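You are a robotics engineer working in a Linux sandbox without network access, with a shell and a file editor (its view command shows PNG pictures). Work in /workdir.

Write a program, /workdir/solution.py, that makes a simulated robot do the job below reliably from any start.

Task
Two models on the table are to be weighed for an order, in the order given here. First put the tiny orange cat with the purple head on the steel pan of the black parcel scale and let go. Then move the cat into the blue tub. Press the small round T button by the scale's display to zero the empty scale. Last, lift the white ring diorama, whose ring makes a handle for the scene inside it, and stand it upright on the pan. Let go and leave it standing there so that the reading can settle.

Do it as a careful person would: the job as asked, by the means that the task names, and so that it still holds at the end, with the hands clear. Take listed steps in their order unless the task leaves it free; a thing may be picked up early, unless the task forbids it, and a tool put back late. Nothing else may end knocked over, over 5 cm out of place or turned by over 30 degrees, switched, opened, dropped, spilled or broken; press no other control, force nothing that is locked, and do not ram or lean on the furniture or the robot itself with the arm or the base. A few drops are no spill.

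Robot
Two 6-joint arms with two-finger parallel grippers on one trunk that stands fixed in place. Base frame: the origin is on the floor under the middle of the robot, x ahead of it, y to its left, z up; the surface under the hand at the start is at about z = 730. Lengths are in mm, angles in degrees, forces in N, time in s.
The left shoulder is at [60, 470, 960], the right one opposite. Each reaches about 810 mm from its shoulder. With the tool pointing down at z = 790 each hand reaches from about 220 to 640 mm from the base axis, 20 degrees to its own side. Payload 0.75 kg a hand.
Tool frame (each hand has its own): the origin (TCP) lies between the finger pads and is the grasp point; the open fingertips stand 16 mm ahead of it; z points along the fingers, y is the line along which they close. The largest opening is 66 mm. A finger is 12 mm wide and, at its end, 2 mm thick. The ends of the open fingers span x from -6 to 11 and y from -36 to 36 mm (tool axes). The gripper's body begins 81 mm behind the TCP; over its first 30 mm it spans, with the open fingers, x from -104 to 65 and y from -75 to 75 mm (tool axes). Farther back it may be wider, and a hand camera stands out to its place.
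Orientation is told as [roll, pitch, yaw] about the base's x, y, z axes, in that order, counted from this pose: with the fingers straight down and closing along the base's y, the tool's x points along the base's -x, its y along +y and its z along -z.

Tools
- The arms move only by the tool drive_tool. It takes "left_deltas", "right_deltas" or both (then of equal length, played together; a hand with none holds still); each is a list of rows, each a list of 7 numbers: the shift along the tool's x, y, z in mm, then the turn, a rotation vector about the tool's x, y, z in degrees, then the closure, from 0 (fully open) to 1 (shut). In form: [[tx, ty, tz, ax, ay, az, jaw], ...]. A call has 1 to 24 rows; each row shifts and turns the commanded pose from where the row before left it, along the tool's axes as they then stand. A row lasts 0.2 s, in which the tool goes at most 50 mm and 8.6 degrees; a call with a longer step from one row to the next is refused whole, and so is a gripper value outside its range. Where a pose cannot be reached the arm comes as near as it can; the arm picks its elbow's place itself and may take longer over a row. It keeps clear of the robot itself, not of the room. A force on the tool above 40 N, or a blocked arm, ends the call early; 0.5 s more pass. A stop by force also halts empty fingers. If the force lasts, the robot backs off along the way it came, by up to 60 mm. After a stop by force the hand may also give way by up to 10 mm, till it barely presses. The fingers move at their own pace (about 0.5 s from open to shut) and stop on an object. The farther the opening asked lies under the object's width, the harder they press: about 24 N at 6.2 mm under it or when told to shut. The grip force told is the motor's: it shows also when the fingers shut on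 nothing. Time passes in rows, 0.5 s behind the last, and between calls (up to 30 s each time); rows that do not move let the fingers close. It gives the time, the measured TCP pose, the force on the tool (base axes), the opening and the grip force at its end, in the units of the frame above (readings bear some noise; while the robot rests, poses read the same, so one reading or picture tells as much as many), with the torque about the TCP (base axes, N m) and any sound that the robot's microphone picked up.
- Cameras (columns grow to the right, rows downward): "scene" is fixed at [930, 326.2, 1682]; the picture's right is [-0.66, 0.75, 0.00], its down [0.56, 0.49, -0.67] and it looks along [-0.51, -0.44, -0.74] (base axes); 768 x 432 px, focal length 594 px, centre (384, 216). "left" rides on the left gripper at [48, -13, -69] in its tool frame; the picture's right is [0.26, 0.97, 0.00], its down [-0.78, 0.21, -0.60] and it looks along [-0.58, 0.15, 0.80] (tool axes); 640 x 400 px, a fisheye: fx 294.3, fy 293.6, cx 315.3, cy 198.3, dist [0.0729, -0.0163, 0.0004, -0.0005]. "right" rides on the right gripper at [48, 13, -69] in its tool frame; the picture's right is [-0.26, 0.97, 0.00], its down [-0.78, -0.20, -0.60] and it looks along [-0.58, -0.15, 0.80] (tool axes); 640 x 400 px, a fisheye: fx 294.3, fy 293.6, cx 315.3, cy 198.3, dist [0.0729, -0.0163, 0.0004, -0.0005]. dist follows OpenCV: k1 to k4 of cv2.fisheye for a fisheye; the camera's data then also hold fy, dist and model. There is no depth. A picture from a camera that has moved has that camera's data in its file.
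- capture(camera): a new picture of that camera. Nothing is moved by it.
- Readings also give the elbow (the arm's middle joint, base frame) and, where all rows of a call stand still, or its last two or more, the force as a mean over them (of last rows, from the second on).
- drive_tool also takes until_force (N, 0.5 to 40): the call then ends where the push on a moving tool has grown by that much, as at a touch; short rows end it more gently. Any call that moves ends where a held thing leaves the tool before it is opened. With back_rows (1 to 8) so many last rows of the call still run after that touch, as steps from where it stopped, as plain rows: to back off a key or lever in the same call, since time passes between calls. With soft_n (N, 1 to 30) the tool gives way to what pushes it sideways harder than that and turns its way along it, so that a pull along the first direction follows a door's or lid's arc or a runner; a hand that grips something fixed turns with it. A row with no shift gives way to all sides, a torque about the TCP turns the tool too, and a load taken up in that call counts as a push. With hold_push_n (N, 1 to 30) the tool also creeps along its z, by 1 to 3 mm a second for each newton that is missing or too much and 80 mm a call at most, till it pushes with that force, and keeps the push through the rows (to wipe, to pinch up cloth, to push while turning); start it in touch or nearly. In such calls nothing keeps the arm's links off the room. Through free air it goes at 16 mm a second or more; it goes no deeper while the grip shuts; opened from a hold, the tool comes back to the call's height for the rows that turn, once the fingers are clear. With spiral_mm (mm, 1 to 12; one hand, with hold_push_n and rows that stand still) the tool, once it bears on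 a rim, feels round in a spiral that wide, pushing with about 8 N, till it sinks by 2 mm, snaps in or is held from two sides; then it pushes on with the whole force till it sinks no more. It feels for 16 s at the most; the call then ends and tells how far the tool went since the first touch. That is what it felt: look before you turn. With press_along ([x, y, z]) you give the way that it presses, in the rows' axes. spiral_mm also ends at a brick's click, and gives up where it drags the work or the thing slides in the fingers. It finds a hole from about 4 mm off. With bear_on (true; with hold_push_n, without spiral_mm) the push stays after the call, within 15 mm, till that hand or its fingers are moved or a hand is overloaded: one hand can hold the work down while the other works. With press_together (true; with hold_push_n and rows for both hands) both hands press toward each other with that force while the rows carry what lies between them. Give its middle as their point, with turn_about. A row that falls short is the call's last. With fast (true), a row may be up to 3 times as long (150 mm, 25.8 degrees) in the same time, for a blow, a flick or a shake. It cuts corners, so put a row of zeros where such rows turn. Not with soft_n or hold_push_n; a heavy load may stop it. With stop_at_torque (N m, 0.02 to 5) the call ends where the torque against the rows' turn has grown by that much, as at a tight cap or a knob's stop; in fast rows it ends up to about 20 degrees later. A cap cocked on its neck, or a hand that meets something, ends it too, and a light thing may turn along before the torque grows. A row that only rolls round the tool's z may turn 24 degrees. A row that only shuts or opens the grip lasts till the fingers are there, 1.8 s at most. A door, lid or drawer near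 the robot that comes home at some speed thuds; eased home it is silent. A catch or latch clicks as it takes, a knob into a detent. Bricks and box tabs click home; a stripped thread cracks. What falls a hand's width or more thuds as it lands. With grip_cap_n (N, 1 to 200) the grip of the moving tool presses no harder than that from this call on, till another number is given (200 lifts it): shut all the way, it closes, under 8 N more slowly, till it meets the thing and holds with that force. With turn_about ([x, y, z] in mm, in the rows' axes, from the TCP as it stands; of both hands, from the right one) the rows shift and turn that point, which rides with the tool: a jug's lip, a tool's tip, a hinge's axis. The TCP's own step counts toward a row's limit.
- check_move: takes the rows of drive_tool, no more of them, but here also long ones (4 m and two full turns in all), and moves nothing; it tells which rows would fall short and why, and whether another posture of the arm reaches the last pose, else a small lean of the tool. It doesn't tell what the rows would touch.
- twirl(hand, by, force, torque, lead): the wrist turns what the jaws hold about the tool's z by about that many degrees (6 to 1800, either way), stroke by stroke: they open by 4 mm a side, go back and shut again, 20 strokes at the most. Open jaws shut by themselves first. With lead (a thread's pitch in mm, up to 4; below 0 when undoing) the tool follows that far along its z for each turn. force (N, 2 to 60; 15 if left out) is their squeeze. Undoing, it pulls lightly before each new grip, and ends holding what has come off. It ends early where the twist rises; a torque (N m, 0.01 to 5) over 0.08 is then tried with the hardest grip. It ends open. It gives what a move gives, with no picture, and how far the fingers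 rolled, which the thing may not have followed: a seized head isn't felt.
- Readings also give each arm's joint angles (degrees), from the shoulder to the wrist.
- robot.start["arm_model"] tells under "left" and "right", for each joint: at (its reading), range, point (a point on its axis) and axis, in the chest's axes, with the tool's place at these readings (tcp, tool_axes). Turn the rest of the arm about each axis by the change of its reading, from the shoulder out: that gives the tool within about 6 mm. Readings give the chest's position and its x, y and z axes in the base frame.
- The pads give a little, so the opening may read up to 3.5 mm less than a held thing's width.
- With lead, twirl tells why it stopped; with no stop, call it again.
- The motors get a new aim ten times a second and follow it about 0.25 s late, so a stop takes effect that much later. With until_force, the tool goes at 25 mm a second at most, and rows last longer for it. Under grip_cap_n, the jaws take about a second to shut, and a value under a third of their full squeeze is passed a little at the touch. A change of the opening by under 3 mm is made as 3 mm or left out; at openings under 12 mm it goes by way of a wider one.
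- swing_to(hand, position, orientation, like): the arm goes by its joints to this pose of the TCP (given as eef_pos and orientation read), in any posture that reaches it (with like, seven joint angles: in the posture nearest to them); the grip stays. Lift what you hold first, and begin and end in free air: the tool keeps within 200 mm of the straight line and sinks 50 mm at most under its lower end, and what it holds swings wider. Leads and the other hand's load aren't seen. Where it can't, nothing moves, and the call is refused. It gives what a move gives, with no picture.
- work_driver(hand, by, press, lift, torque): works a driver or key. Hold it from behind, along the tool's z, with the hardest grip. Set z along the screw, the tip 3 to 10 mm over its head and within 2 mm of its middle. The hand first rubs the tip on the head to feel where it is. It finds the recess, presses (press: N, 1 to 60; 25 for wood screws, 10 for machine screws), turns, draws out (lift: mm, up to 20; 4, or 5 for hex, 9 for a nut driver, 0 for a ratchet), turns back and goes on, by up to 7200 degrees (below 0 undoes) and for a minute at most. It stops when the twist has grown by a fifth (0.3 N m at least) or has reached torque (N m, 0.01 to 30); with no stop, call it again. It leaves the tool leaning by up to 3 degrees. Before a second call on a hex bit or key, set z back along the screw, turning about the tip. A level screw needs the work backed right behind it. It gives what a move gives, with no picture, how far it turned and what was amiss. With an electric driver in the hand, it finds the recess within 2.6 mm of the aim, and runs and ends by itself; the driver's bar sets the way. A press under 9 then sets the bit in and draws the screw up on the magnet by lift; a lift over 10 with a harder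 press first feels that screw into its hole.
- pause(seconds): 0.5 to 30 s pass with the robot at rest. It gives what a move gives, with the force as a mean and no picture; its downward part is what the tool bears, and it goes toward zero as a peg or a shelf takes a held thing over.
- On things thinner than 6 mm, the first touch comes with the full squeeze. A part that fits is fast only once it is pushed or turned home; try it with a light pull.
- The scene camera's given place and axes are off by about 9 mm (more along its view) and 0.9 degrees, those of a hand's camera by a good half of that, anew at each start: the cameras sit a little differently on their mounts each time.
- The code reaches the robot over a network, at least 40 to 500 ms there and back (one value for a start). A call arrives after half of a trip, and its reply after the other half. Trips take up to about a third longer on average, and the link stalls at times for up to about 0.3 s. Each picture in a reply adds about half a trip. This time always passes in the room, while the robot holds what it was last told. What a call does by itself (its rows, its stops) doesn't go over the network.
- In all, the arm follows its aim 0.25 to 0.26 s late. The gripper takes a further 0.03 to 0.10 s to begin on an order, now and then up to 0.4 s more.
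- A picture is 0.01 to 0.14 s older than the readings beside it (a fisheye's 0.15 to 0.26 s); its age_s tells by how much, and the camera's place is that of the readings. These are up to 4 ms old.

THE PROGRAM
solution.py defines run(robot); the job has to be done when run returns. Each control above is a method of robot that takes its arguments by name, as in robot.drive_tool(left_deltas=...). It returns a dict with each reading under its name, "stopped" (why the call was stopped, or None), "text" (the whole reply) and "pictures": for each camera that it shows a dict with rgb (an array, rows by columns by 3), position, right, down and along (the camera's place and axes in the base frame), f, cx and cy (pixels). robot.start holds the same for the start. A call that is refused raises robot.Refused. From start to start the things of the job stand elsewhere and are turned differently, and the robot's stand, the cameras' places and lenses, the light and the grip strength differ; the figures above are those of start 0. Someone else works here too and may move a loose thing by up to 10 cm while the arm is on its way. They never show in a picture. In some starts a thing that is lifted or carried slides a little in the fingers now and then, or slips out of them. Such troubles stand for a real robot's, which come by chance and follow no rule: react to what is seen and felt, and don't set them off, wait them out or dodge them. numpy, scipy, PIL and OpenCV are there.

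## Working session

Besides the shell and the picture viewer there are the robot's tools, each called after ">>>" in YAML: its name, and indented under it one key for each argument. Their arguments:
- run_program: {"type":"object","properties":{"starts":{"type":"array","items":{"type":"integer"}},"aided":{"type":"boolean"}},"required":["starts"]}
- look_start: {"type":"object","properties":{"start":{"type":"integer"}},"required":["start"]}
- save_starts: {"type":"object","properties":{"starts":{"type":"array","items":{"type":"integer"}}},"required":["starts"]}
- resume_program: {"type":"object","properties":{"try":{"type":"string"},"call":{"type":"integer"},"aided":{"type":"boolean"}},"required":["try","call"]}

Start 0 reads:
time_s: 0.0
left_eef_pos: [289.4, 23.5, 1042.6]
left_orientation: [0.8, 0.3, 0.0]
left_wrist_force: [0.1, 0.8, -0.9]
left_ft_torque: [-0.02, -0.02, -0.03]
left_grip_width: 65.9
left_grasp_force: 0.0
left_joint angles: [62.8, 32.5, 0.0, 45.7, 0.0, 102.6, 62.8]
left_elbow: [157.2, 282.1, 1180.9]
right_eef_pos: [370.3, -255.7, 1059.5]
right_orientation: [-0.4, 0.5, 0.0]
right_wrist_force: [0.6, 0.7, 0.3]
right_ft_torque: [0.01, 0.02, -0.01]
right_grip_width: 65.9
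right_grasp_force: 0.0
right_joint angles: [34.6, 3.9, 0.0, 85.4, 0.0, 91.5, 34.6]
right_elbow: [125.1, -425.1, 1255.0]
chest position: [0.2, -0.1, 959.8]
chest axes: [[1.0, 0.0, 0.0], [0.0, 1.0, 0.0], [0.0, 0.0, 1.0]]
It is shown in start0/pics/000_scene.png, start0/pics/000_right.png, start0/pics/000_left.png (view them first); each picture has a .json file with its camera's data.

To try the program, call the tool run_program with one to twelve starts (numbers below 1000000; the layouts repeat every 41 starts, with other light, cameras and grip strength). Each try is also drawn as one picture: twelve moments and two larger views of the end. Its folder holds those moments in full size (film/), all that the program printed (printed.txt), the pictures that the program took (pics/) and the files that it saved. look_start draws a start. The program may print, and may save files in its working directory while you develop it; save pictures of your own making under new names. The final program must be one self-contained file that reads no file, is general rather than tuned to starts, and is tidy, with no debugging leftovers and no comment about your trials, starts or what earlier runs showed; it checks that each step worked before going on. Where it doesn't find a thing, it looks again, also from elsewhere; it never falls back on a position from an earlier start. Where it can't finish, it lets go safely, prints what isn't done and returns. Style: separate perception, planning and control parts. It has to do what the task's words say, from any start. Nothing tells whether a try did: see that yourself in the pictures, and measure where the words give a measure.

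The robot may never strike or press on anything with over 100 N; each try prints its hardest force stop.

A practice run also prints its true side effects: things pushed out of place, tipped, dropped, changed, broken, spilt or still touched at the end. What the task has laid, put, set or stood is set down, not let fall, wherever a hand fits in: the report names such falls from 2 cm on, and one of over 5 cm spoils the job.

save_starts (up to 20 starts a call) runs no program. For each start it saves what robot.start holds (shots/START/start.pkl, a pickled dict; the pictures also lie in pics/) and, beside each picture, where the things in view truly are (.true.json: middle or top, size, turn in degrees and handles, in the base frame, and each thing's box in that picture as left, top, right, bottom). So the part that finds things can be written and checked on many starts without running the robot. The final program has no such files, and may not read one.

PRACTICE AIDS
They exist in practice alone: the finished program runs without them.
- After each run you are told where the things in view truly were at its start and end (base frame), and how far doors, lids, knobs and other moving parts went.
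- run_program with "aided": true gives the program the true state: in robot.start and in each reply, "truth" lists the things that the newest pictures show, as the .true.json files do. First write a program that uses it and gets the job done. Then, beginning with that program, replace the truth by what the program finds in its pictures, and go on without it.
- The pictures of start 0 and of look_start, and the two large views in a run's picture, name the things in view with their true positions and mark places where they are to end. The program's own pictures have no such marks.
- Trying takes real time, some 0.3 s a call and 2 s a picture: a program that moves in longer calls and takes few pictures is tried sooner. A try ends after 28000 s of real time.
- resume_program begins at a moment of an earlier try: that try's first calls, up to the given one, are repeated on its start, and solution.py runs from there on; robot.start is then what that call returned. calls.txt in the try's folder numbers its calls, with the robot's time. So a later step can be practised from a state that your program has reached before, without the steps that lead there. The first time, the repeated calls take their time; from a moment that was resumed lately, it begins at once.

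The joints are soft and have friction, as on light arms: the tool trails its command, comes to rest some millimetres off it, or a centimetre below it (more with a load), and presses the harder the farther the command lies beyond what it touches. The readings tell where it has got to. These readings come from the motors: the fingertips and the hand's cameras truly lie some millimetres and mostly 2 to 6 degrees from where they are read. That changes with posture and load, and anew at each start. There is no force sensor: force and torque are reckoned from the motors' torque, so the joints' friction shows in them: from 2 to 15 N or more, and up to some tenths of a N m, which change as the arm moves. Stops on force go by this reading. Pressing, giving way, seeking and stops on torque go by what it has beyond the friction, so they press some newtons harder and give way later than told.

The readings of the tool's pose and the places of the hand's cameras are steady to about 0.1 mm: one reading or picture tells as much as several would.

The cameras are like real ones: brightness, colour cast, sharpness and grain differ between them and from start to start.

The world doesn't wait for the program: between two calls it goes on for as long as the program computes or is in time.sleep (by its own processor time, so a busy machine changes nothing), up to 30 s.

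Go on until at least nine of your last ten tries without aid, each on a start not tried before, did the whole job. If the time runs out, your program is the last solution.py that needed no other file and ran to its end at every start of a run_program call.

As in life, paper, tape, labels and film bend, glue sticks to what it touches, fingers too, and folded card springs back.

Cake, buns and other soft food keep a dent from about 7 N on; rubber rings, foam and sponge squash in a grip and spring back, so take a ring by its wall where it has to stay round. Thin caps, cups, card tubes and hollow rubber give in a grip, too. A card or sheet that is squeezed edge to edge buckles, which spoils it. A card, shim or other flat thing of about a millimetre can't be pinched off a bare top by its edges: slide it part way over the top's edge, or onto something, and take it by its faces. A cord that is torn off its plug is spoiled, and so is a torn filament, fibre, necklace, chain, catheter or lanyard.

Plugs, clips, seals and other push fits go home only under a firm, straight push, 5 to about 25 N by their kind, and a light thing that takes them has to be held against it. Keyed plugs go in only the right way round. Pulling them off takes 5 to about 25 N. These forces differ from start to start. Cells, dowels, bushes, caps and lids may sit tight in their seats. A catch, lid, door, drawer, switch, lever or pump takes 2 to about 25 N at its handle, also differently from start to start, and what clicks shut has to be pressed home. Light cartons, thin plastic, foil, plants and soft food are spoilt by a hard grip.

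```bash
cd /workdir; ls -laR . | head -50; cat start0/pics/*.json; nproc; free -g; python3 -c "import cv2,scipy,numpy,sys;print(cv2.__version__,scipy.__version__,numpy.__version__,sys.version)"; pip list 2>/dev/null
```

```text
.:
total 16
drwxr-xr-x  4 agent agent 4096 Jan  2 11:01 .
drwxr-xr-x 22 root  root  4096 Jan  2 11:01 ..
drwxr-xr-x  2 agent agent 4096 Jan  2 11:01 pics
drwxr-xr-x  3 agent agent 4096 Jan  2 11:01 start0

./pics:
total 8
drwxr-xr-x 2 agent agent 4096 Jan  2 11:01 .
drwxr-xr-x 4 agent agent 4096 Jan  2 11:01 ..

./start0:
total 12
drwxr-xr-x 3 agent agent 4096 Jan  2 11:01 .
drwxr-xr-x 4 agent agent 4096 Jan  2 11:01 ..
drwxr-xr-x 2 agent agent 4096 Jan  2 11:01 pics

./start0/pics:
total 1316
drwxr-xr-x 2 agent agent   4096 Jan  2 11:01 .
drwxr-xr-x 3 agent agent   4096 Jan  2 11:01 ..
-rw-r--r-- 1 agent agent    272 Jan  1  1970 000_left.json
-rw-r--r-- 1 agent agent 405740 Jan  1  1970 000_left.png
-rw-r--r-- 1 agent agent    276 Jan  1  1970 000_right.json
-rw-r--r-- 1 agent agent 412129 Jan  1  1970 000_right.png
-rw-r--r-- 1 agent agent    195 Jan  1  1970 000_scene.json
-rw-r--r-- 1 agent agent 502847 Jan  1  1970 000_scene.png
{"position": [241.5, 10.2, 1110.9], "right": [-0.2555, 0.9667, 0.0158], "down": [0.7791, 0.1961, 0.5955], "along": [0.5725, 0.1644, -0.8032], "f": 294.3, "cx": 315.3, "cy": 198.3, "fy": 293.6, "dist": [0.0729, -0.0163, 0.0004, -0.0005], "model": "fisheye", "age_s": 0.235}{"position": [322.4, -240.6, 1129.3], "right": [0.2567, 0.9664, -0.0078], "down": [0.7807, -0.2026, 0.5912], "along": [0.5698, -0.1578, -0.8064], "f": 294.3, "cx": 315.3, "cy": 198.3, "fy": 293.6, "dist": [0.0729, -0.0163, 0.0004, -0.0005], "model": "fisheye", "age_s": 0.238}{"position": [930.0, 326.2, 1682.0], "right": [-0.6577, 0.7533, 0.0], "down":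 [0.5567, 0.4861, -0.6736], "along": [-0.5074, -0.443, -0.7391], "f": 593.5, "cx": 384.0, "cy": 216.0, "age_s": 0.019}2
               total        used        free      shared  buff/cache   available
Mem:               3           0           3           0           0           3
Swap:              0           0           0
4.12.0 1.16.1 2.3.5 3.13.15 (main, Aug  5 2026, 12:25:43) [GCC 15.3.0]
```

View /workdir/start0/pics/000_scene.png

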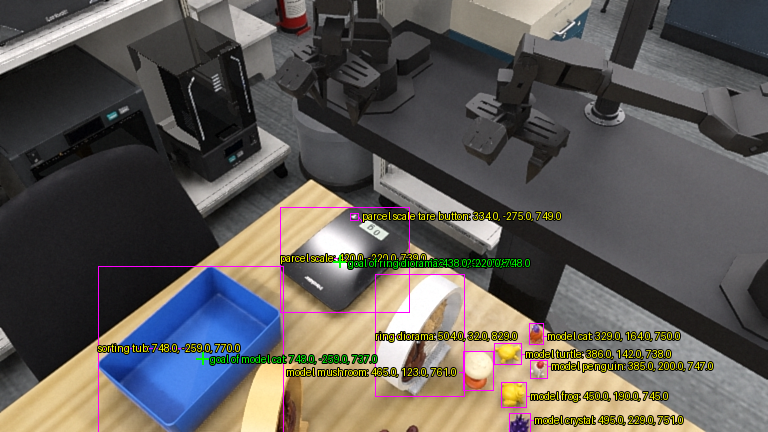

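View /workdir/start0/pics/000_left.png

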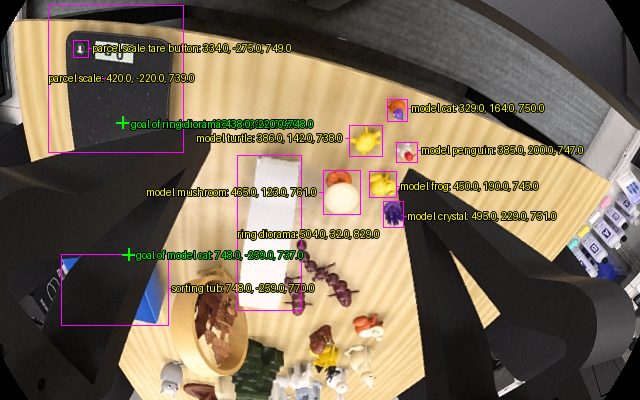

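View /workdir/start0/pics/000_right.png

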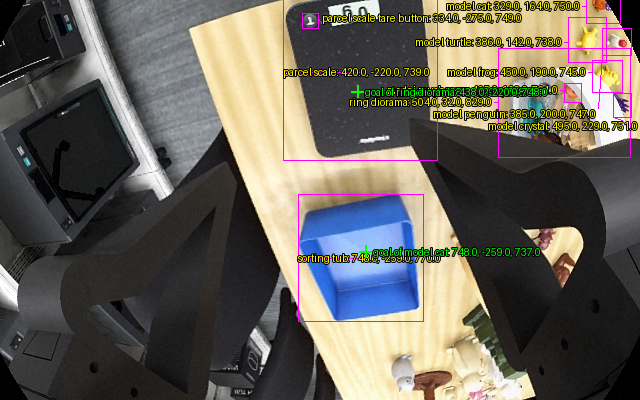

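>>> save_starts:
  starts: [0,1,2,3,4,5,6,7,8,9,10,11,12,13,14,15,16,17,18,19]

```text
shots/0: start.pkl, pics/000_scene.true.json, pics/000_right.true.json, pics/000_left.true.json
shots/1: start.pkl, pics/000_scene.true.json, pics/000_right.true.json, pics/000_left.true.json
shots/2: start.pkl, pics/000_scene.true.json, pics/000_right.true.json, pics/000_left.true.json
shots/3: start.pkl, pics/000_scene.true.json, pics/000_right.true.json, pics/000_left.true.json
shots/4: start.pkl, pics/000_scene.true.json, pics/000_right.true.json, pics/000_left.true.json
shots/5: start.pkl, pics/000_scene.true.json, pics/000_right.true.json, pics/000_left.true.json
shots/6: start.pkl, pics/000_scene.true.json, pics/000_right.true.json, pics/000_left.true.json
shots/7: start.pkl, pics/000_scene.true.json, pics/000_right.true.json, pics/000_left.true.json
shots/8: start.pkl, pics/000_scene.true.json, pics/000_right.true.json, pics/000_left.true.json
shots/9: start.pkl, pics/000_scene.true.json, pics/000_right.true.json, pics/000_left.true.json
shots/10: start.pkl, pics/000_scene.true.json, pics/000_right.true.json, pics/000_left.true.json
shots/11: start.pkl, pics/000_scene.true.json, pics/000_right.true.json, pics/000_left.true.json
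shots/12: start.pkl, pics/000_scene.true.json, pics/000_right.true.json, pics/000_left.true.json
shots/13: start.pkl, pics/000_scene.true.json, pics/000_right.true.json, pics/000_left.true.json
shots/14: start.pkl, pics/000_scene.true.json, pics/000_right.true.json, pics/000_left.true.json
shots/15: start.pkl, pics/000_scene.true.json, pics/000_right.true.json, pics/000_left.true.json
shots/16: start.pkl, pics/000_scene.true.json, pics/000_right.true.json, pics/000_left.true.json
shots/17: start.pkl, pics/000_scene.true.json, pics/000_right.true.json, pics/000_left.true.json
shots/18: start.pkl, pics/000_scene.true.json, pics/000_right.true.json, pics/000_left.true.json
shots/19: start.pkl, pics/000_scene.true.json, pics/000_right.true.json, pics/000_left.true.json
```

```bash
cd /workdir; ls -R shots/0; cat shots/0/pics/000_scene.true.json; echo; python3 -c "
import pickle,pprint
s=pickle.load(open('shots/0/start.pkl','rb'))
for k,v in s.items():
    if k=='pictures':
        for c,p in v.items(): print(c,{a:(b if a!='rgb' else b.shape) for a,b in p.items()})
    else: print(k,':',v)
"
```

```text
shots/0:
pics
start.pkl

shots/0/pics:
000_left.json
000_left.png
000_left.true.json
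000_right.json
000_right.png
000_right.true.json
000_scene.json
000_scene.png
000_scene.true.json
{"time_s": 0.0, "things": [{"name": "model cat", "centre": [329.0, 164.0, 750.0], "size": [24.0, 24.0, 40.0], "yaw": 49.0, "tilt": 0, "foot_top_z": [730.0, 770.0], "box": [529, 323, 543, 344]}, {"name": "parcel scale pan", "top": [438.0, -220.0, 748.0], "size": [146.0, 140.0], "yaw": -90.0}, {"name": "sorting tub", "centre": [748.0, -259.0, 770.0], "size": [180.0, 250.0, 80.0], "yaw": -85.0, "tilt": 0, "foot_top_z": [730.0, 810.0], "box": [98, 266, 283, 432]}, {"name": "parcel scale tare button", "centre": [334.0, -275.0, 749.0], "handles": [[334.0, -275.0, 751.0]], "moves": "slides", "axis": [0.0, 0.0, -1.0], "now": -0.0, "shut_open": [0.0, 2.0], "box": [350, 213, 358, 220]}, {"name": "ring diorama", "centre": [504.0, 32.0, 829.0], "size": [190.0, 64.0, 198.0], "yaw": 4.0, "tilt": 0, "foot_top_z": [730.0, 928.0], "box": [375, 274, 464, 396]}, {"name": "parcel scale", "centre": [420.0, -220.0, 739.0], "size": [170.0, 220.0, 18.0], "yaw": -90.0, "tilt": 0, "foot_top_z": [730.0, 748.0], "box": [280, 207, 409, 312]}, {"name": "model turtle", "centre": [386.0, 142.0, 738.0], "size": [37.0, 43.0, 16.0], "yaw": -121.0, "tilt": 0, "foot_top_z": [730.0, 746.0], "box": [494, 343, 521, 364]}, {"name": "model mushroom", "centre": [465.0, 123.0, 761.0], "size": [51.0, 50.0, 61.0], "yaw": -105.0, "tilt": 0, "foot_top_z": [730.0, 791.0], "box": [463, 351, 493, 390]}, {"name": "model penguin", "centre": [385.0, 200.0, 747.0], "size": [28.0, 25.0, 34.0], "yaw": -144.0, "tilt": 0, "foot_top_z": [730.0, 764.0], "box": [530, 360, 547, 378]}, {"name": "model frog", "centre": [450.0, 190.0, 745.0], "size": [43.0, 39.0, 30.0], "yaw": -142.0, "tilt": 0, "foot_top_z": [730.0, 760.0], "box": [501, 382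, 526, 407]}, {"name": "model crystal", "centre": [495.0, 229.0, 751.0], "size": [34.0, 31.0, 42.0], "yaw": -139.0, "tilt": 0, "foot_top_z": [730.0, 772.0], "box": [509, 413, 530, 432]}]}
stopped : None
text : time_s: 0.0
left_eef_pos: [289.4, 23.5, 1042.6]
left_orientation: [0.8, 0.3, 0.0]
left_wrist_force: [0.1, 0.8, -0.9]
left_ft_torque: [-0.02, -0.02, -0.03]
left_grip_width: 65.9
left_grasp_force: 0.0
left_joint angles: [62.8, 32.5, 0.0, 45.7, 0.0, 102.6, 62.8]
left_elbow: [157.2, 282.1, 1180.9]
right_eef_pos: [370.3, -255.7, 1059.5]
right_orientation: [-0.4, 0.5, 0.0]
right_wrist_force: [0.6, 0.7, 0.3]
right_ft_torque: [0.01, 0.02, -0.01]
right_grip_width: 65.9
right_grasp_force: 0.0
right_joint angles: [34.6, 3.9, 0.0, 85.4, 0.0, 91.5, 34.6]
right_elbow: [125.1, -425.1, 1255.0]
chest position: [0.2, -0.1, 959.8]
chest axes: [[1.0, 0.0, 0.0], [0.0, 1.0, 0.0], [0.0, 0.0, 1.0]]
time_s : 0.0
left_eef_pos : [289.4, 23.5, 1042.6]
left_orientation : [0.8, 0.3, 0.0]
left_wrist_force : [0.1, 0.8, -0.9]
left_ft_torque : [-0.02, -0.02, -0.03]
left_grip_width : 65.9
left_grasp_force : 0.0
left_joint angles : [62.8, 32.5, 0.0, 45.7, 0.0, 102.6, 62.8]
left_elbow : [157.2, 282.1, 1180.9]
right_eef_pos : [370.3, -255.7, 1059.5]
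right_orientation : [-0.4, 0.5, 0.0]
right_wrist_force : [0.6, 0.7, 0.3]
right_ft_torque : [0.01, 0.02, -0.01]
right_grip_width : 65.9
right_grasp_force : 0.0
right_joint angles : [34.6, 3.9, 0.0, 85.4, 0.0, 91.5, 34.6]
right_elbow : [125.1, -425.1, 1255.0]
chest position : [0.2, -0.1, 959.8]
chest axes : [[1.0, 0.0, 0.0], [0.0, 1.0, 0.0], [0.0, 0.0, 1.0]]
scene {'position': array([ 930. ,  326.2, 1682. ]), 'right': array([-0.6577,  0.7533,  0.    ]), 'down': array([ 0.5567,  0.4861, -0.6736]), 'along': array([-0.5074, -0.443 , -0.7391]), 'f': 593.5, 'cx': 384.0, 'cy': 216.0, 'age_s': 0.019, 'rgb': (432, 768, 3)}
right {'position': array([ 322.4, -240.6, 1129.3]), 'right': array([ 0.2567,  0.9664, -0.0078]), 'down': array([ 0.7807, -0.2026,  0.5912]), 'along': array([ 0.5698, -0.1578, -0.8064]), 'f': 294.3, 'cx': 315.3, 'cy': 198.3, 'fy': 293.6, 'dist': array([ 0.0729, -0.0163,  0.0004, -0.0005]), 'model': 'fisheye', 'age_s': 0.238, 'rgb': (400, 640, 3)}
left {'position': array([ 241.5,   10.2, 1110.9]), 'right': array([-0.2555,  0.9667,  0.0158]), 'down': array([0.7791, 0.1961, 0.5955]), 'along': array([ 0.5725,  0.1644, -0.8032]), 'f': 294.3, 'cx': 315.3, 'cy': 198.3, 'fy': 293.6, 'dist': array([ 0.0729, -0.0163,  0.0004, -0.0005]), 'model': 'fisheye', 'age_s': 0.235, 'rgb': (400, 640, 3)}
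arm_model : {'left': {'at': [62.83, 32.53, 0.0, 45.67, -0.01, 102.65, 62.8], 'range': [[-175.0, 175.0], [-104.0, 70.0], [0.0, 0.0], [2.0, 178.0], [-175.0, 175.0], [-105.0, 126.0], [-175.0, 175.0]], 'point': [[60.0, 470.0, -48.1], [60.0, 470.0, 0.0], [60.0, 470.0, 0.0], [156.6, 281.8, 220.9], [246.0, 107.7, 261.8], [290.7, 20.6, 282.3], [290.0, 22.0, 177.6]], 'axis': [[0.0, 0.0, -1.0], [0.8897, 0.4566, 0.0], [0.0, 0.0, 0.0], [0.8897, 0.4566, 0.0], [-0.447, 0.8708, -0.2046], [0.8896, 0.4567, 0.0002], [0.0066, -0.0132, 0.9999]], 'slides': [False, False, False, False, False, False, False], 'tcp': [289.4, 23.2, 82.6], 'tool_axes': [[-1.0, -0.0004, 0.0058], [-0.0003, 0.9999, 0.0132], [-0.0058, 0.0132, -0.9999]]}, 'right': {'at': [34.63, 3.86, 0.0, 85.38, -0.03, 91.47, 34.56], 'range': [[-175.0, 175.0], [-104.0, 70.0], [0.0, 0.0], [2.0, 178.0], [-175.0, 175.0], [-105.0, 126.0], [-175.0, 175.0]], 'point': [[60.0, -470.0, -48.0], [60.0, -470.0, 0.0], [60.0, -470.0, 0.0], [125.5, -424.8, 295.3], [290.1, -311.1, 298.0], [372.3, -254.3, 299.3], [371.3, -255.1, 194.6]], 'axis': [[0.0, 0.0, 1.0], [-0.5682, 0.8229, 0.0], [0.0, 0.0, 0.0], [-0.5682, 0.8229, 0.0], [0.8228, 0.5682, 0.0133], [-0.5682, 0.8229, -0.0006], [-0.0098, -0.0074, -0.9999]], 'slides': [False, False, False, False, False, False, False], 'tcp': [370.5, -255.8, 99.6], 'tool_axes': [[-1.0, -0.0003, 0.009], [-0.0003, 1.0, -0.0074], [-0.009, -0.0074, -0.9999]]}}
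```

>>> save_starts:
  starts: [20,21,22,23,24,25,26,27,28,29,30,31,32,33,34,35,36,37,38,39]

```text
shots/20: start.pkl, pics/000_scene.true.json, pics/000_right.true.json, pics/000_left.true.json
shots/21: start.pkl, pics/000_scene.true.json, pics/000_right.true.json, pics/000_left.true.json
shots/22: start.pkl, pics/000_scene.true.json, pics/000_right.true.json, pics/000_left.true.json
shots/23: start.pkl, pics/000_scene.true.json, pics/000_right.true.json, pics/000_left.true.json
shots/24: start.pkl, pics/000_scene.true.json, pics/000_right.true.json, pics/000_left.true.json
shots/25: start.pkl, pics/000_scene.true.json, pics/000_right.true.json, pics/000_left.true.json
shots/26: start.pkl, pics/000_scene.true.json, pics/000_right.true.json, pics/000_left.true.json
shots/27: start.pkl, pics/000_scene.true.json, pics/000_right.true.json, pics/000_left.true.json
shots/28: start.pkl, pics/000_scene.true.json, pics/000_right.true.json, pics/000_left.true.json
shots/29: start.pkl, pics/000_scene.true.json, pics/000_right.true.json, pics/000_left.true.json
shots/30: start.pkl, pics/000_scene.true.json, pics/000_right.true.json, pics/000_left.true.json
shots/31: start.pkl, pics/000_scene.true.json, pics/000_right.true.json, pics/000_left.true.json
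shots/32: start.pkl, pics/000_scene.true.json, pics/000_right.true.json, pics/000_left.true.json
shots/33: start.pkl, pics/000_scene.true.json, pics/000_right.true.json, pics/000_left.true.json
shots/34: start.pkl, pics/000_scene.true.json, pics/000_right.true.json, pics/000_left.true.json
shots/35: start.pkl, pics/000_scene.true.json, pics/000_right.true.json, pics/000_left.true.json
shots/36: start.pkl, pics/000_scene.true.json, pics/000_right.true.json, pics/000_left.true.json
shots/37: start.pkl, pics/000_scene.true.json, pics/000_right.true.json, pics/000_left.true.json
shots/38: start.pkl, pics/000_scene.true.json, pics/000_right.true.json, pics/000_left.true.json
shots/39: start.pkl, pics/000_scene.true.json, pics/000_right.true.json, pics/000_left.true.json
```

```bash
cd /workdir; mkdir -p dev; cat > dev/tab.py <<'E'
import pickle,json,glob,os,numpy as np
for s in sorted(int(x) for x in os.listdir('shots')):
    st=pickle.load(open(f'shots/{s}/start.pkl','rb'))
    T={}
    for c in ('scene','left','right'):
        for t in json.load(open(f'shots/{s}/pics/000_{c}.true.json'))['things']: T.setdefault(t['name'],t)
    def f(n):
        t=T.get(n)
        if not t: return n+' NONE'
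        return '%s y%s'%(tuple(int(v) for v in t.get('centre',t.get('top'))),t.get('yaw'))
    print(s,'cat',f('model cat'),'ring',f('ring diorama'),'scale',f('parcel scale'),'btn',f('parcel scale tare button'),'tub',f('sorting tub'), len(T))
    print('    ',st['left_eef_pos'],st['right_eef_pos'],st['pictures']['scene']['position'],st['pictures']['scene']['f'],st['chest position'], T['model cat']['size'],T['ring diorama']['size'],T['parcel scale']['size'],T['sorting tub']['size'])
E
python3 dev/tab.py
```

```text
0 cat (329, 164, 750) y49.0 ring (504, 32, 829) y4.0 scale (420, -220, 739) y-90.0 btn (334, -275, 749) yNone tub (748, -259, 770) y-85.0 11
     [289.4, 23.5, 1042.6] [370.3, -255.7, 1059.5] [ 930.   326.2 1682. ] 593.5 [0.2, -0.1, 959.8] [24.0, 24.0, 40.0] [190.0, 64.0, 198.0] [170.0, 220.0, 18.0] [180.0, 250.0, 80.0]
1 cat (378, -3, 750) y83.0 ring (566, 12, 829) y39.0 scale (420, -170, 739) y-90.0 btn (334, -225, 749) yNone tub (736, -272, 770) y79.0 16
     [350.1, 52.5, 994.8] [348.8, -307.1, 1080.3] [1158.5 -479.9 1465.3] 429.1 [0.2, -0.0, 960.0] [24.0, 24.0, 40.0] [190.0, 64.0, 198.0] [170.0, 220.0, 18.0] [180.0, 250.0, 80.0]
2 cat (423, 107, 750) y-165.0 ring (547, 4, 829) y8.0 scale (420, -170, 739) y-90.0 btn (334, -225, 749) yNone tub (680, -291, 770) y11.0 16
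     [353.5, 21.9, 993.9] [330.8, -256.2, 1114.5] [ 653.  -625.5 1689.2] 401.0 [-0.1, 0.1, 960.0] [24.0, 24.0, 40.0] [190.0, 64.0, 198.0] [170.0, 220.0, 18.0] [180.0, 250.0, 80.0]
3 cat (276, 252, 750) y88.0 ring (398, 12, 829) y164.0 scale (370, -170, 739) y-90.0 btn (284, -225, 749) yNone tub (644, -279, 770) y98.0 16
     [345.3, 76.6, 994.0] [298.5, -191.6, 1087.1] [-170.2 -475.4 1582. ] 593.5 [-0.1, -0.1, 960.0] [24.0, 24.0, 40.0] [190.0, 64.0, 198.0] [170.0, 220.0, 18.0] [180.0, 250.0, 80.0]
4 cat (317, 109, 750) y155.0 ring (538, 26, 829) y169.0 scale (420, -170, 739) y-90.0 btn (334, -225, 749) yNone tub (691, -187, 770) y94.0 16
     [351.0, 48.1, 1021.6] [289.9, -202.4, 1104.2] [ 929.8  312.7 1595.9] 593.5 [0.0, -0.3, 960.1] [24.0, 24.0, 40.0] [190.0, 64.0, 198.0] [170.0, 220.0, 18.0] [180.0, 250.0, 80.0]
5 cat (386, 105, 750) y-159.0 ring (515, 72, 829) y11.0 scale (420, -170, 739) y-90.0 btn (334, -225, 749) yNone tub (701, -238, 770) y28.0 11
     [287.1, 39.8, 1038.8] [353.8, -223.1, 1029.9] [ 722.9  472.8 1603.1] 593.5 [0.0, -0.1, 960.0] [24.0, 24.0, 40.0] [190.0, 64.0, 198.0] [170.0, 220.0, 18.0] [180.0, 250.0, 80.0]
6 cat (344, 43, 750) y-176.0 ring (482, 44, 829) y-11.0 scale (420, -170, 739) y-90.0 btn (334, -225, 749) yNone tub (758, -293, 770) y90.0 11
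     [285.5, 50.4, 1056.2] [371.3, -283.5, 1080.5] [1179.1 -513.2 1425.4] 444.7 [0.1, 0.0, 960.0] [24.0, 24.0, 40.0] [190.0, 64.0, 198.0] [170.0, 220.0, 18.0] [180.0, 250.0, 80.0]
7 cat (325, 127, 750) y139.0 ring (432, -5, 829) y-174.0 scale (420, -170, 739) y-90.0 btn (334, -225, 749) yNone tub (711, -217, 770) y-88.0 11
     [283.8, 60.7, 1068.7] [364.2, -335.1, 1024.0] [-117.2 -564.5 1940.3] 593.5 [-0.1, 0.1, 960.0] [24.0, 24.0, 40.0] [190.0, 64.0, 198.0] [170.0, 220.0, 18.0] [180.0, 250.0, 80.0]
8 cat (276, 14, 750) y74.0 ring (441, 44, 829) y-22.0 scale (370, -170, 739) y-90.0 btn (284, -225, 749) yNone tub (660, -246, 770) y-180.0 16
     [353.9, 20.9, 993.0] [335.7, -249.7, 1103.0] [ 835.6 -557.4 1585.8] 400.1 [-0.2, 0.1, 960.0] [24.0, 24.0, 40.0] [190.0, 64.0, 198.0] [170.0, 220.0, 18.0] [180.0, 250.0, 80.0]
9 cat (277, 216, 750) y-157.0 ring (435, 54, 829) y-171.0 scale (370, -170, 739) y-90.0 btn (284, -225, 749) yNone tub (675, -238, 770) y-20.0 16
     [351.8, 42.1, 1023.5] [343.5, -238.7, 1056.4] [ 905.7 -336.  1722.7] 402.9 [-0.0, -0.0, 960.0] [24.0, 24.0, 40.0] [190.0, 64.0, 198.0] [170.0, 220.0, 18.0] [180.0, 250.0, 80.0]
10 cat (309, 108, 750) y6.0 ring (519, -58, 829) y-151.0 scale (420, -270, 739) y-90.0 btn (334, -325, 749) yNone tub (764, -348, 770) y29.0 12
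     [290.7, -5.4, 1041.7] [419.9, -425.5, 1065.3] [1175.  -129.8 1666.8] 502.0 [0.1, -0.2, 959.8] [24.0, 24.0, 40.0] [190.0, 64.0, 198.0] [170.0, 220.0, 18.0] [180.0, 250.0, 80.0]
11 cat (343, 131, 750) y-30.0 ring (400, 37, 829) y-5.0 scale (420, -170, 739) y-90.0 btn (334, -225, 749) yNone tub (768, -272, 770) y-109.0 10
     [289.3, 20.2, 1059.6] [368.5, -281.0, 1029.2] [ 803.   558.8 1570.3] 593.5 [-0.2, -0.0, 960.1] [24.0, 24.0, 40.0] [190.0, 64.0, 198.0] [170.0, 220.0, 18.0] [180.0, 250.0, 80.0]
12 cat (282, 12, 750) y108.0 ring (492, 2, 829) y173.0 scale (370, -170, 739) y-90.0 btn (284, -225, 749) yNone tub (681, -281, 770) y93.0 16
     [354.1, 8.7, 993.7] [322.2, -332.3, 1063.1] [ 277.1 -907.  1407.4] 593.5 [0.0, -0.1, 959.9] [24.0, 24.0, 40.0] [190.0, 64.0, 198.0] [170.0, 220.0, 18.0] [180.0, 250.0, 80.0]
13 cat (333, 2, 750) y-144.0 ring (507, 39, 829) y-40.0 scale (420, -170, 739) y-90.0 btn (334, -225, 749) yNone tub (754, -260, 770) y-74.0 16
     [347.1, 69.7, 1036.3] [288.2, -206.1, 1109.0] [ 902.   281.9 1676.2] 593.5 [-0.0, 0.1, 960.1] [24.0, 24.0, 40.0] [190.0, 64.0, 198.0] [170.0, 220.0, 18.0] [180.0, 250.0, 80.0]
14 cat (426, 91, 750) y-75.0 ring (395, -32, 829) y179.0 scale (370, -170, 739) y-90.0 btn (284, -225, 749) yNone tub (588, -261, 770) y-2.0 16
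     [348.9, 62.4, 1034.8] [396.7, -312.3, 1052.2] [ 823.4  269.  1590.9] 593.5 [0.1, 0.1, 960.0] [24.0, 24.0, 40.0] [190.0, 64.0, 198.0] [170.0, 220.0, 18.0] [180.0, 250.0, 80.0]
15 cat (276, 57, 750) y82.0 ring (454, -22, 829) y-76.0 scale (370, -220, 739) y-90.0 btn (284, -275, 749) yNone tub (683, -310, 770) y134.0 16
     [354.1, 3.1, 993.8] [388.2, -386.8, 1103.1] [1027.8 -536.1 1593.5] 379.2 [0.2, -0.0, 960.1] [24.0, 24.0, 40.0] [190.0, 64.0, 198.0] [170.0, 220.0, 18.0] [180.0, 250.0, 80.0]
16 cat (429, 113, 750) y98.0 ring (514, 11, 829) y-179.0 scale (420, -170, 739) y-90.0 btn (334, -225, 749) yNone tub (677, -242, 770) y-179.0 11
     [288.9, 26.5, 1055.5] [347.6, -231.6, 1022.4] [ 838.8  319.9 1614.9] 593.5 [0.1, -0.0, 960.0] [24.0, 24.0, 40.0] [190.0, 64.0, 198.0] [170.0, 220.0, 18.0] [180.0, 250.0, 80.0]
17 cat (324, 109, 750) y-8.0 ring (395, -32, 829) y-36.0 scale (420, -220, 739) y-90.0 btn (334, -275, 749) yNone tub (769, -293, 770) y159.0 16
     [353.1, 33.9, 1017.5] [357.3, -389.0, 1091.4] [1178.   101.6 1587. ] 593.5 [0.2, 0.1, 959.9] [24.0, 24.0, 40.0] [190.0, 64.0, 198.0] [170.0, 220.0, 18.0] [180.0, 250.0, 80.0]
18 cat (271, 160, 750) y-113.0 ring (358, 15, 829) y-159.0 scale (370, -170, 739) y-90.0 btn (284, -225, 749) yNone tub (619, -242, 770) y7.0 16
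     [353.0, 30.3, 1027.4] [295.5, -195.9, 1119.7] [ 981.5  -99.  1631.9] 521.4 [-0.1, 0.0, 959.9] [24.0, 24.0, 40.0] [190.0, 64.0, 198.0] [170.0, 220.0, 18.0] [180.0, 250.0, 80.0]
19 cat (359, 75, 750) y35.0 ring (538, 45, 829) y-142.0 scale (420, -170, 739) y-90.0 btn (334, -225, 749) yNone tub (752, -291, 770) y-118.0 11
     [288.2, 32.0, 1054.4] [342.6, -314.0, 1086.4] [1133.5   45.9 1623.1] 569.6 [0.0, 0.1, 959.9] [24.0, 24.0, 40.0] [190.0, 64.0, 198.0] [170.0, 220.0, 18.0] [180.0, 250.0, 80.0]
20 cat (270, 2, 750) y101.0 ring (489, -36, 829) y-141.0 scale (370, -220, 739) y-90.0 btn (284, -275, 749) yNone tub (731, -304, 770) y-136.0 14
     [290.6, 8.7, 1054.7] [350.7, -386.9, 1067.8] [1209.3   66.  1489.5] 593.5 [-0.0, -0.0, 960.0] [24.0, 24.0, 40.0] [190.0, 64.0, 198.0] [170.0, 220.0, 18.0] [180.0, 250.0, 80.0]
21 cat (320, 82, 750) y-126.0 ring (508, 35, 829) y-7.0 scale (370, -220, 739) y-90.0 btn (284, -275, 749) yNone tub (650, -301, 770) y-92.0 16
     [351.8, 42.0, 994.0] [411.3, -425.7, 1037.6] [ 898.1 -458.5 1637.7] 380.2 [-0.1, -0.0, 960.0] [24.0, 24.0, 40.0] [190.0, 64.0, 198.0] [170.0, 220.0, 18.0] [180.0, 250.0, 80.0]
22 cat (319, 135, 750) y-118.0 ring (492, -34, 829) y-43.0 scale (420, -220, 739) y-90.0 btn (334, -275, 749) yNone tub (736, -299, 770) y38.0 11
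     [290.2, 16.3, 1060.2] [377.8, -395.0, 1045.9] [1516.4  -45.  1770.8] 593.5 [-0.1, -0.0, 959.8] [24.0, 24.0, 40.0] [190.0, 64.0, 198.0] [170.0, 220.0, 18.0] [180.0, 250.0, 80.0]
23 cat (314, 153, 750) y-146.0 ring (572, 68, 829) y108.0 scale (420, -170, 739) y-90.0 btn (334, -225, 749) yNone tub (684, -208, 770) y175.0 16
     [351.4, 45.4, 1025.0] [346.1, -235.3, 1054.8] [1312.  -224.1 1820.4] 593.5 [-0.0, 0.1, 960.0] [24.0, 24.0, 40.0] [190.0, 64.0, 198.0] [170.0, 220.0, 18.0] [180.0, 250.0, 80.0]
24 cat (435, 114, 750) y77.0 ring (511, 23, 829) y-9.0 scale (420, -170, 739) y-90.0 btn (334, -225, 749) yNone tub (734, -226, 770) y-42.0 10
     [285.5, 51.6, 1077.0] [421.6, -374.0, 1025.0] [1259.  292. 1894.] 593.5 [-0.0, -0.1, 960.0] [24.0, 24.0, 40.0] [190.0, 64.0, 198.0] [170.0, 220.0, 18.0] [180.0, 250.0, 80.0]
25 cat (327, 39, 750) y-109.0 ring (507, 15, 829) y22.0 scale (420, -170, 739) y-90.0 btn (334, -225, 749) yNone tub (705, -230, 770) y54.0 11
     [287.3, 42.5, 1061.0] [352.5, -225.4, 1064.4] [ 796.4 -604.5 1657. ] 391.5 [-0.0, 0.0, 960.0] [24.0, 24.0, 40.0] [190.0, 64.0, 198.0] [170.0, 220.0, 18.0] [180.0, 250.0, 80.0]
26 cat (274, 179, 750) y-83.0 ring (510, 21, 829) y171.0 scale (370, -170, 739) y-90.0 btn (284, -225, 749) yNone tub (733, -249, 770) y135.0 16
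     [350.4, 50.9, 993.9] [343.8, -239.0, 1034.7] [ 856.1  332.3 1745.9] 593.5 [-0.2, -0.1, 960.0] [24.0, 24.0, 40.0] [190.0, 64.0, 198.0] [170.0, 220.0, 18.0] [180.0, 250.0, 80.0]
27 cat (411, 94, 750) y-177.0 ring (535, 4, 829) y-169.0 scale (420, -170, 739) y-90.0 btn (334, -225, 749) yNone tub (708, -244, 770) y121.0 16
     [346.3, 75.4, 1032.2] [320.5, -268.7, 1104.7] [ 871.8  464.3 1547.4] 593.5 [-0.1, 0.0, 959.9] [24.0, 24.0, 40.0] [190.0, 64.0, 198.0] [170.0, 220.0, 18.0] [180.0, 250.0, 80.0]
28 cat (326, 154, 750) y-175.0 ring (560, 22, 829) y-34.0 scale (420, -170, 739) y-90.0 btn (334, -225, 749) yNone tub (676, -191, 770) y-93.0 16
     [347.0, 72.8, 994.4] [351.0, -227.3, 1041.0] [1000.   268.2 1572.8] 593.5 [-0.0, 0.1, 959.9] [24.0, 24.0, 40.0] [190.0, 64.0, 198.0] [170.0, 220.0, 18.0] [180.0, 250.0, 80.0]
29 cat (397, 51, 750) y-45.0 ring (554, 41, 829) y156.0 scale (420, -170, 739) y-90.0 btn (334, -225, 749) yNone tub (717, -256, 770) y124.0 14
     [353.4, 25.1, 993.1] [322.4, -266.9, 1098.9] [ 991.1 -732.  1441. ] 446.4 [0.0, 0.1, 960.2] [24.0, 24.0, 40.0] [190.0, 64.0, 198.0] [170.0, 220.0, 18.0] [180.0, 250.0, 80.0]
30 cat (324, 115, 750) y143.0 ring (375, -16, 829) y2.0 scale (420, -170, 739) y-90.0 btn (334, -225, 749) yNone tub (754, -253, 770) y-146.0 16
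     [348.8, 61.7, 1027.9] [366.3, -252.9, 1027.4] [ 742.8  601.  1527. ] 593.5 [-0.0, 0.1, 960.0] [24.0, 24.0, 40.0] [190.0, 64.0, 198.0] [170.0, 220.0, 18.0] [180.0, 250.0, 80.0]
31 cat (317, 222, 750) y134.0 ring (426, 35, 829) y151.0 scale (420, -170, 739) y-90.0 btn (334, -225, 749) yNone tub (746, -265, 770) y-155.0 16
     [343.1, 87.3, 994.8] [324.0, -265.2, 1084.8] [1114.   325.5 1579.2] 593.5 [0.1, -0.1, 959.9] [24.0, 24.0, 40.0] [190.0, 64.0, 198.0] [170.0, 220.0, 18.0] [180.0, 250.0, 80.0]
32 cat (371, 160, 750) y152.0 ring (481, -38, 829) y173.0 scale (470, -220, 739) y-90.0 btn (384, -275, 749) yNone tub (745, -259, 770) y-64.0 14
     [353.5, 16.4, 1017.5] [328.4, -259.1, 1074.3] [  380.6 -1203.4  1583.7] 593.5 [-0.4, -0.0, 959.9] [24.0, 24.0, 40.0] [190.0, 64.0, 198.0] [170.0, 220.0, 18.0] [180.0, 250.0, 80.0]
33 cat (332, 221, 750) y4.0 ring (480, 16, 829) y32.0 scale (420, -170, 739) y-90.0 btn (334, -225, 749) yNone tub (771, -283, 770) y154.0 16
     [347.3, 67.2, 994.7] [343.7, -238.4, 1034.5] [1134.5  -24.3 1705.3] 502.6 [0.0, 0.1, 960.2] [24.0, 24.0, 40.0] [190.0, 64.0, 198.0] [170.0, 220.0, 18.0] [180.0, 250.0, 80.0]
34 cat (317, 98, 750) y-161.0 ring (543, 4, 829) y-177.0 scale (420, -170, 739) y-90.0 btn (334, -225, 749) yNone tub (689, -218, 770) y-95.0 16
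     [349.8, 59.0, 993.9] [432.1, -343.1, 1069.5] [ 890.1  405.8 1538.3] 593.5 [-0.1, -0.1, 960.1] [24.0, 24.0, 40.0] [190.0, 64.0, 198.0] [170.0, 220.0, 18.0] [180.0, 250.0, 80.0]
35 cat (279, 262, 750) y-14.0 ring (396, -21, 829) y-1.0 scale (370, -170, 739) y-90.0 btn (284, -225, 749) yNone tub (676, -229, 770) y1.0 12
     [286.9, 44.6, 1062.3] [405.7, -312.1, 1024.0] [ 854.  -676.3 1466. ] 418.6 [-0.2, 0.1, 960.0] [24.0, 24.0, 40.0] [190.0, 64.0, 198.0] [170.0, 220.0, 18.0] [180.0, 250.0, 80.0]
36 cat (341, 83, 750) y-43.0 ring (417, -39, 829) y1.0 scale (370, -170, 739) y-90.0 btn (284, -225, 749) yNone tub (718, -214, 770) y104.0 16
     [353.9, 14.0, 992.9] [346.7, -234.8, 1086.3] [1218.  -362.1 1397.4] 462.0 [-0.0, 0.1, 960.0] [24.0, 24.0, 40.0] [190.0, 64.0, 198.0] [170.0, 220.0, 18.0] [180.0, 250.0, 80.0]
37 cat (261, 143, 750) y-95.0 ring (431, 6, 829) y25.0 scale (370, -170, 739) y-90.0 btn (284, -225, 749) yNone tub (650, -224, 770) y16.0 12
     [287.1, 44.3, 1053.6] [407.5, -366.8, 1091.8] [ 794.2  496.8 1552.1] 593.5 [0.0, 0.1, 960.0] [24.0, 24.0, 40.0] [190.0, 64.0, 198.0] [170.0, 220.0, 18.0] [180.0, 250.0, 80.0]
38 cat (354, 105, 750) y32.0 ring (549, 62, 829) y158.0 scale (420, -170, 739) y-90.0 btn (334, -225, 749) yNone tub (746, -306, 770) y-99.0 13
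     [349.5, 56.7, 994.3] [323.0, -266.0, 1095.2] [ 817.   591.4 1462.7] 593.5 [0.1, -0.1, 960.1] [24.0, 24.0, 40.0] [190.0, 64.0, 198.0] [170.0, 220.0, 18.0] [180.0, 250.0, 80.0]
39 cat (332, 67, 750) y-149.0 ring (461, 6, 829) y-17.0 scale (420, -170, 739) y-90.0 btn (334, -225, 749) yNone tub (710, -263, 770) y-45.0 16
     [347.3, 70.0, 1017.0] [337.5, -247.9, 1075.7] [1012.8  235.2 1603.1] 593.5 [-0.1, 0.1, 960.1] [24.0, 24.0, 40.0] [190.0, 64.0, 198.0] [170.0, 220.0, 18.0] [180.0, 250.0, 80.0]
```

>>> save_starts:
  starts: [40,41,42,43,44,45,46,47,48,49,50,51,52,53,54,55,56,57,58,59]

```text
shots/40: start.pkl, pics/000_scene.true.json, pics/000_right.true.json, pics/000_left.true.json
shots/41: start.pkl, pics/000_scene.true.json, pics/000_right.true.json, pics/000_left.true.json
shots/42: start.pkl, pics/000_scene.true.json, pics/000_right.true.json, pics/000_left.true.json
shots/43: start.pkl, pics/000_scene.true.json, pics/000_right.true.json, pics/000_left.true.json
shots/44: start.pkl, pics/000_scene.true.json, pics/000_right.true.json, pics/000_left.true.json
shots/45: start.pkl, pics/000_scene.true.json, pics/000_right.true.json, pics/000_left.true.json
shots/46: start.pkl, pics/000_scene.true.json, pics/000_right.true.json, pics/000_left.true.json
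shots/47: start.pkl, pics/000_scene.true.json, pics/000_right.true.json, pics/000_left.true.json
shots/48: start.pkl, pics/000_scene.true.json, pics/000_right.true.json, pics/000_left.true.json
shots/49: start.pkl, pics/000_scene.true.json, pics/000_right.true.json, pics/000_left.true.json
shots/50: start.pkl, pics/000_scene.true.json, pics/000_right.true.json, pics/000_left.true.json
shots/51: start.pkl, pics/000_scene.true.json, pics/000_right.true.json, pics/000_left.true.json
shots/52: start.pkl, pics/000_scene.true.json, pics/000_right.true.json, pics/000_left.true.json
shots/53: start.pkl, pics/000_scene.true.json, pics/000_right.true.json, pics/000_left.true.json
shots/54: start.pkl, pics/000_scene.true.json, pics/000_right.true.json, pics/000_left.true.json
shots/55: start.pkl, pics/000_scene.true.json, pics/000_right.true.json, pics/000_left.true.json
shots/56: start.pkl, pics/000_scene.true.json, pics/000_right.true.json, pics/000_left.true.json
shots/57: start.pkl, pics/000_scene.true.json, pics/000_right.true.json, pics/000_left.true.json
shots/58: start.pkl, pics/000_scene.true.json, pics/000_right.true.json, pics/000_left.true.json
shots/59: start.pkl, pics/000_scene.true.json, pics/000_right.true.json, pics/000_left.true.json
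```

```bash
cd /workdir; cat > dev/mont.py <<'E'
import cv2,sys,numpy as np
def mont(files,out,cols,scale=1.0,labels=None):
    ims=[cv2.imread(f) if isinstance(f,str) else f for f in files]
    ims=[cv2.resize(i,None,fx=scale,fy=scale,interpolation=cv2.INTER_AREA if scale<1 else cv2.INTER_CUBIC) for i in ims]
    h=max(i.shape[0] for i in ims);w=max(i.shape[1] for i in ims)
    rows=(len(ims)+cols-1)//cols
    M=np.zeros((rows*h,cols*w,3),np.uint8)
    for k,i in enumerate(ims):
        r,c=divmod(k,cols);M[r*h:r*h+i.shape[0],c*w:c*w+i.shape[1]]=i
        if labels: cv2.putText(M,str(labels[k]),(c*w+4,r*h+18),0,0.6,(0,255,0),2)
    cv2.imwrite(out,M)
if __name__=='__main__':
    for a in (1,7):
        rows=[]
        for s in range(a,a+4):
            rows+=[f'shots/{s}/pics/000_{c}.png' for c in ('scene','left','right')]
        mont(rows,f'dev/m{a}.png',3,0.85,[f for f in rows])
E
python3 dev/mont.py
```

```text
(no output)
```

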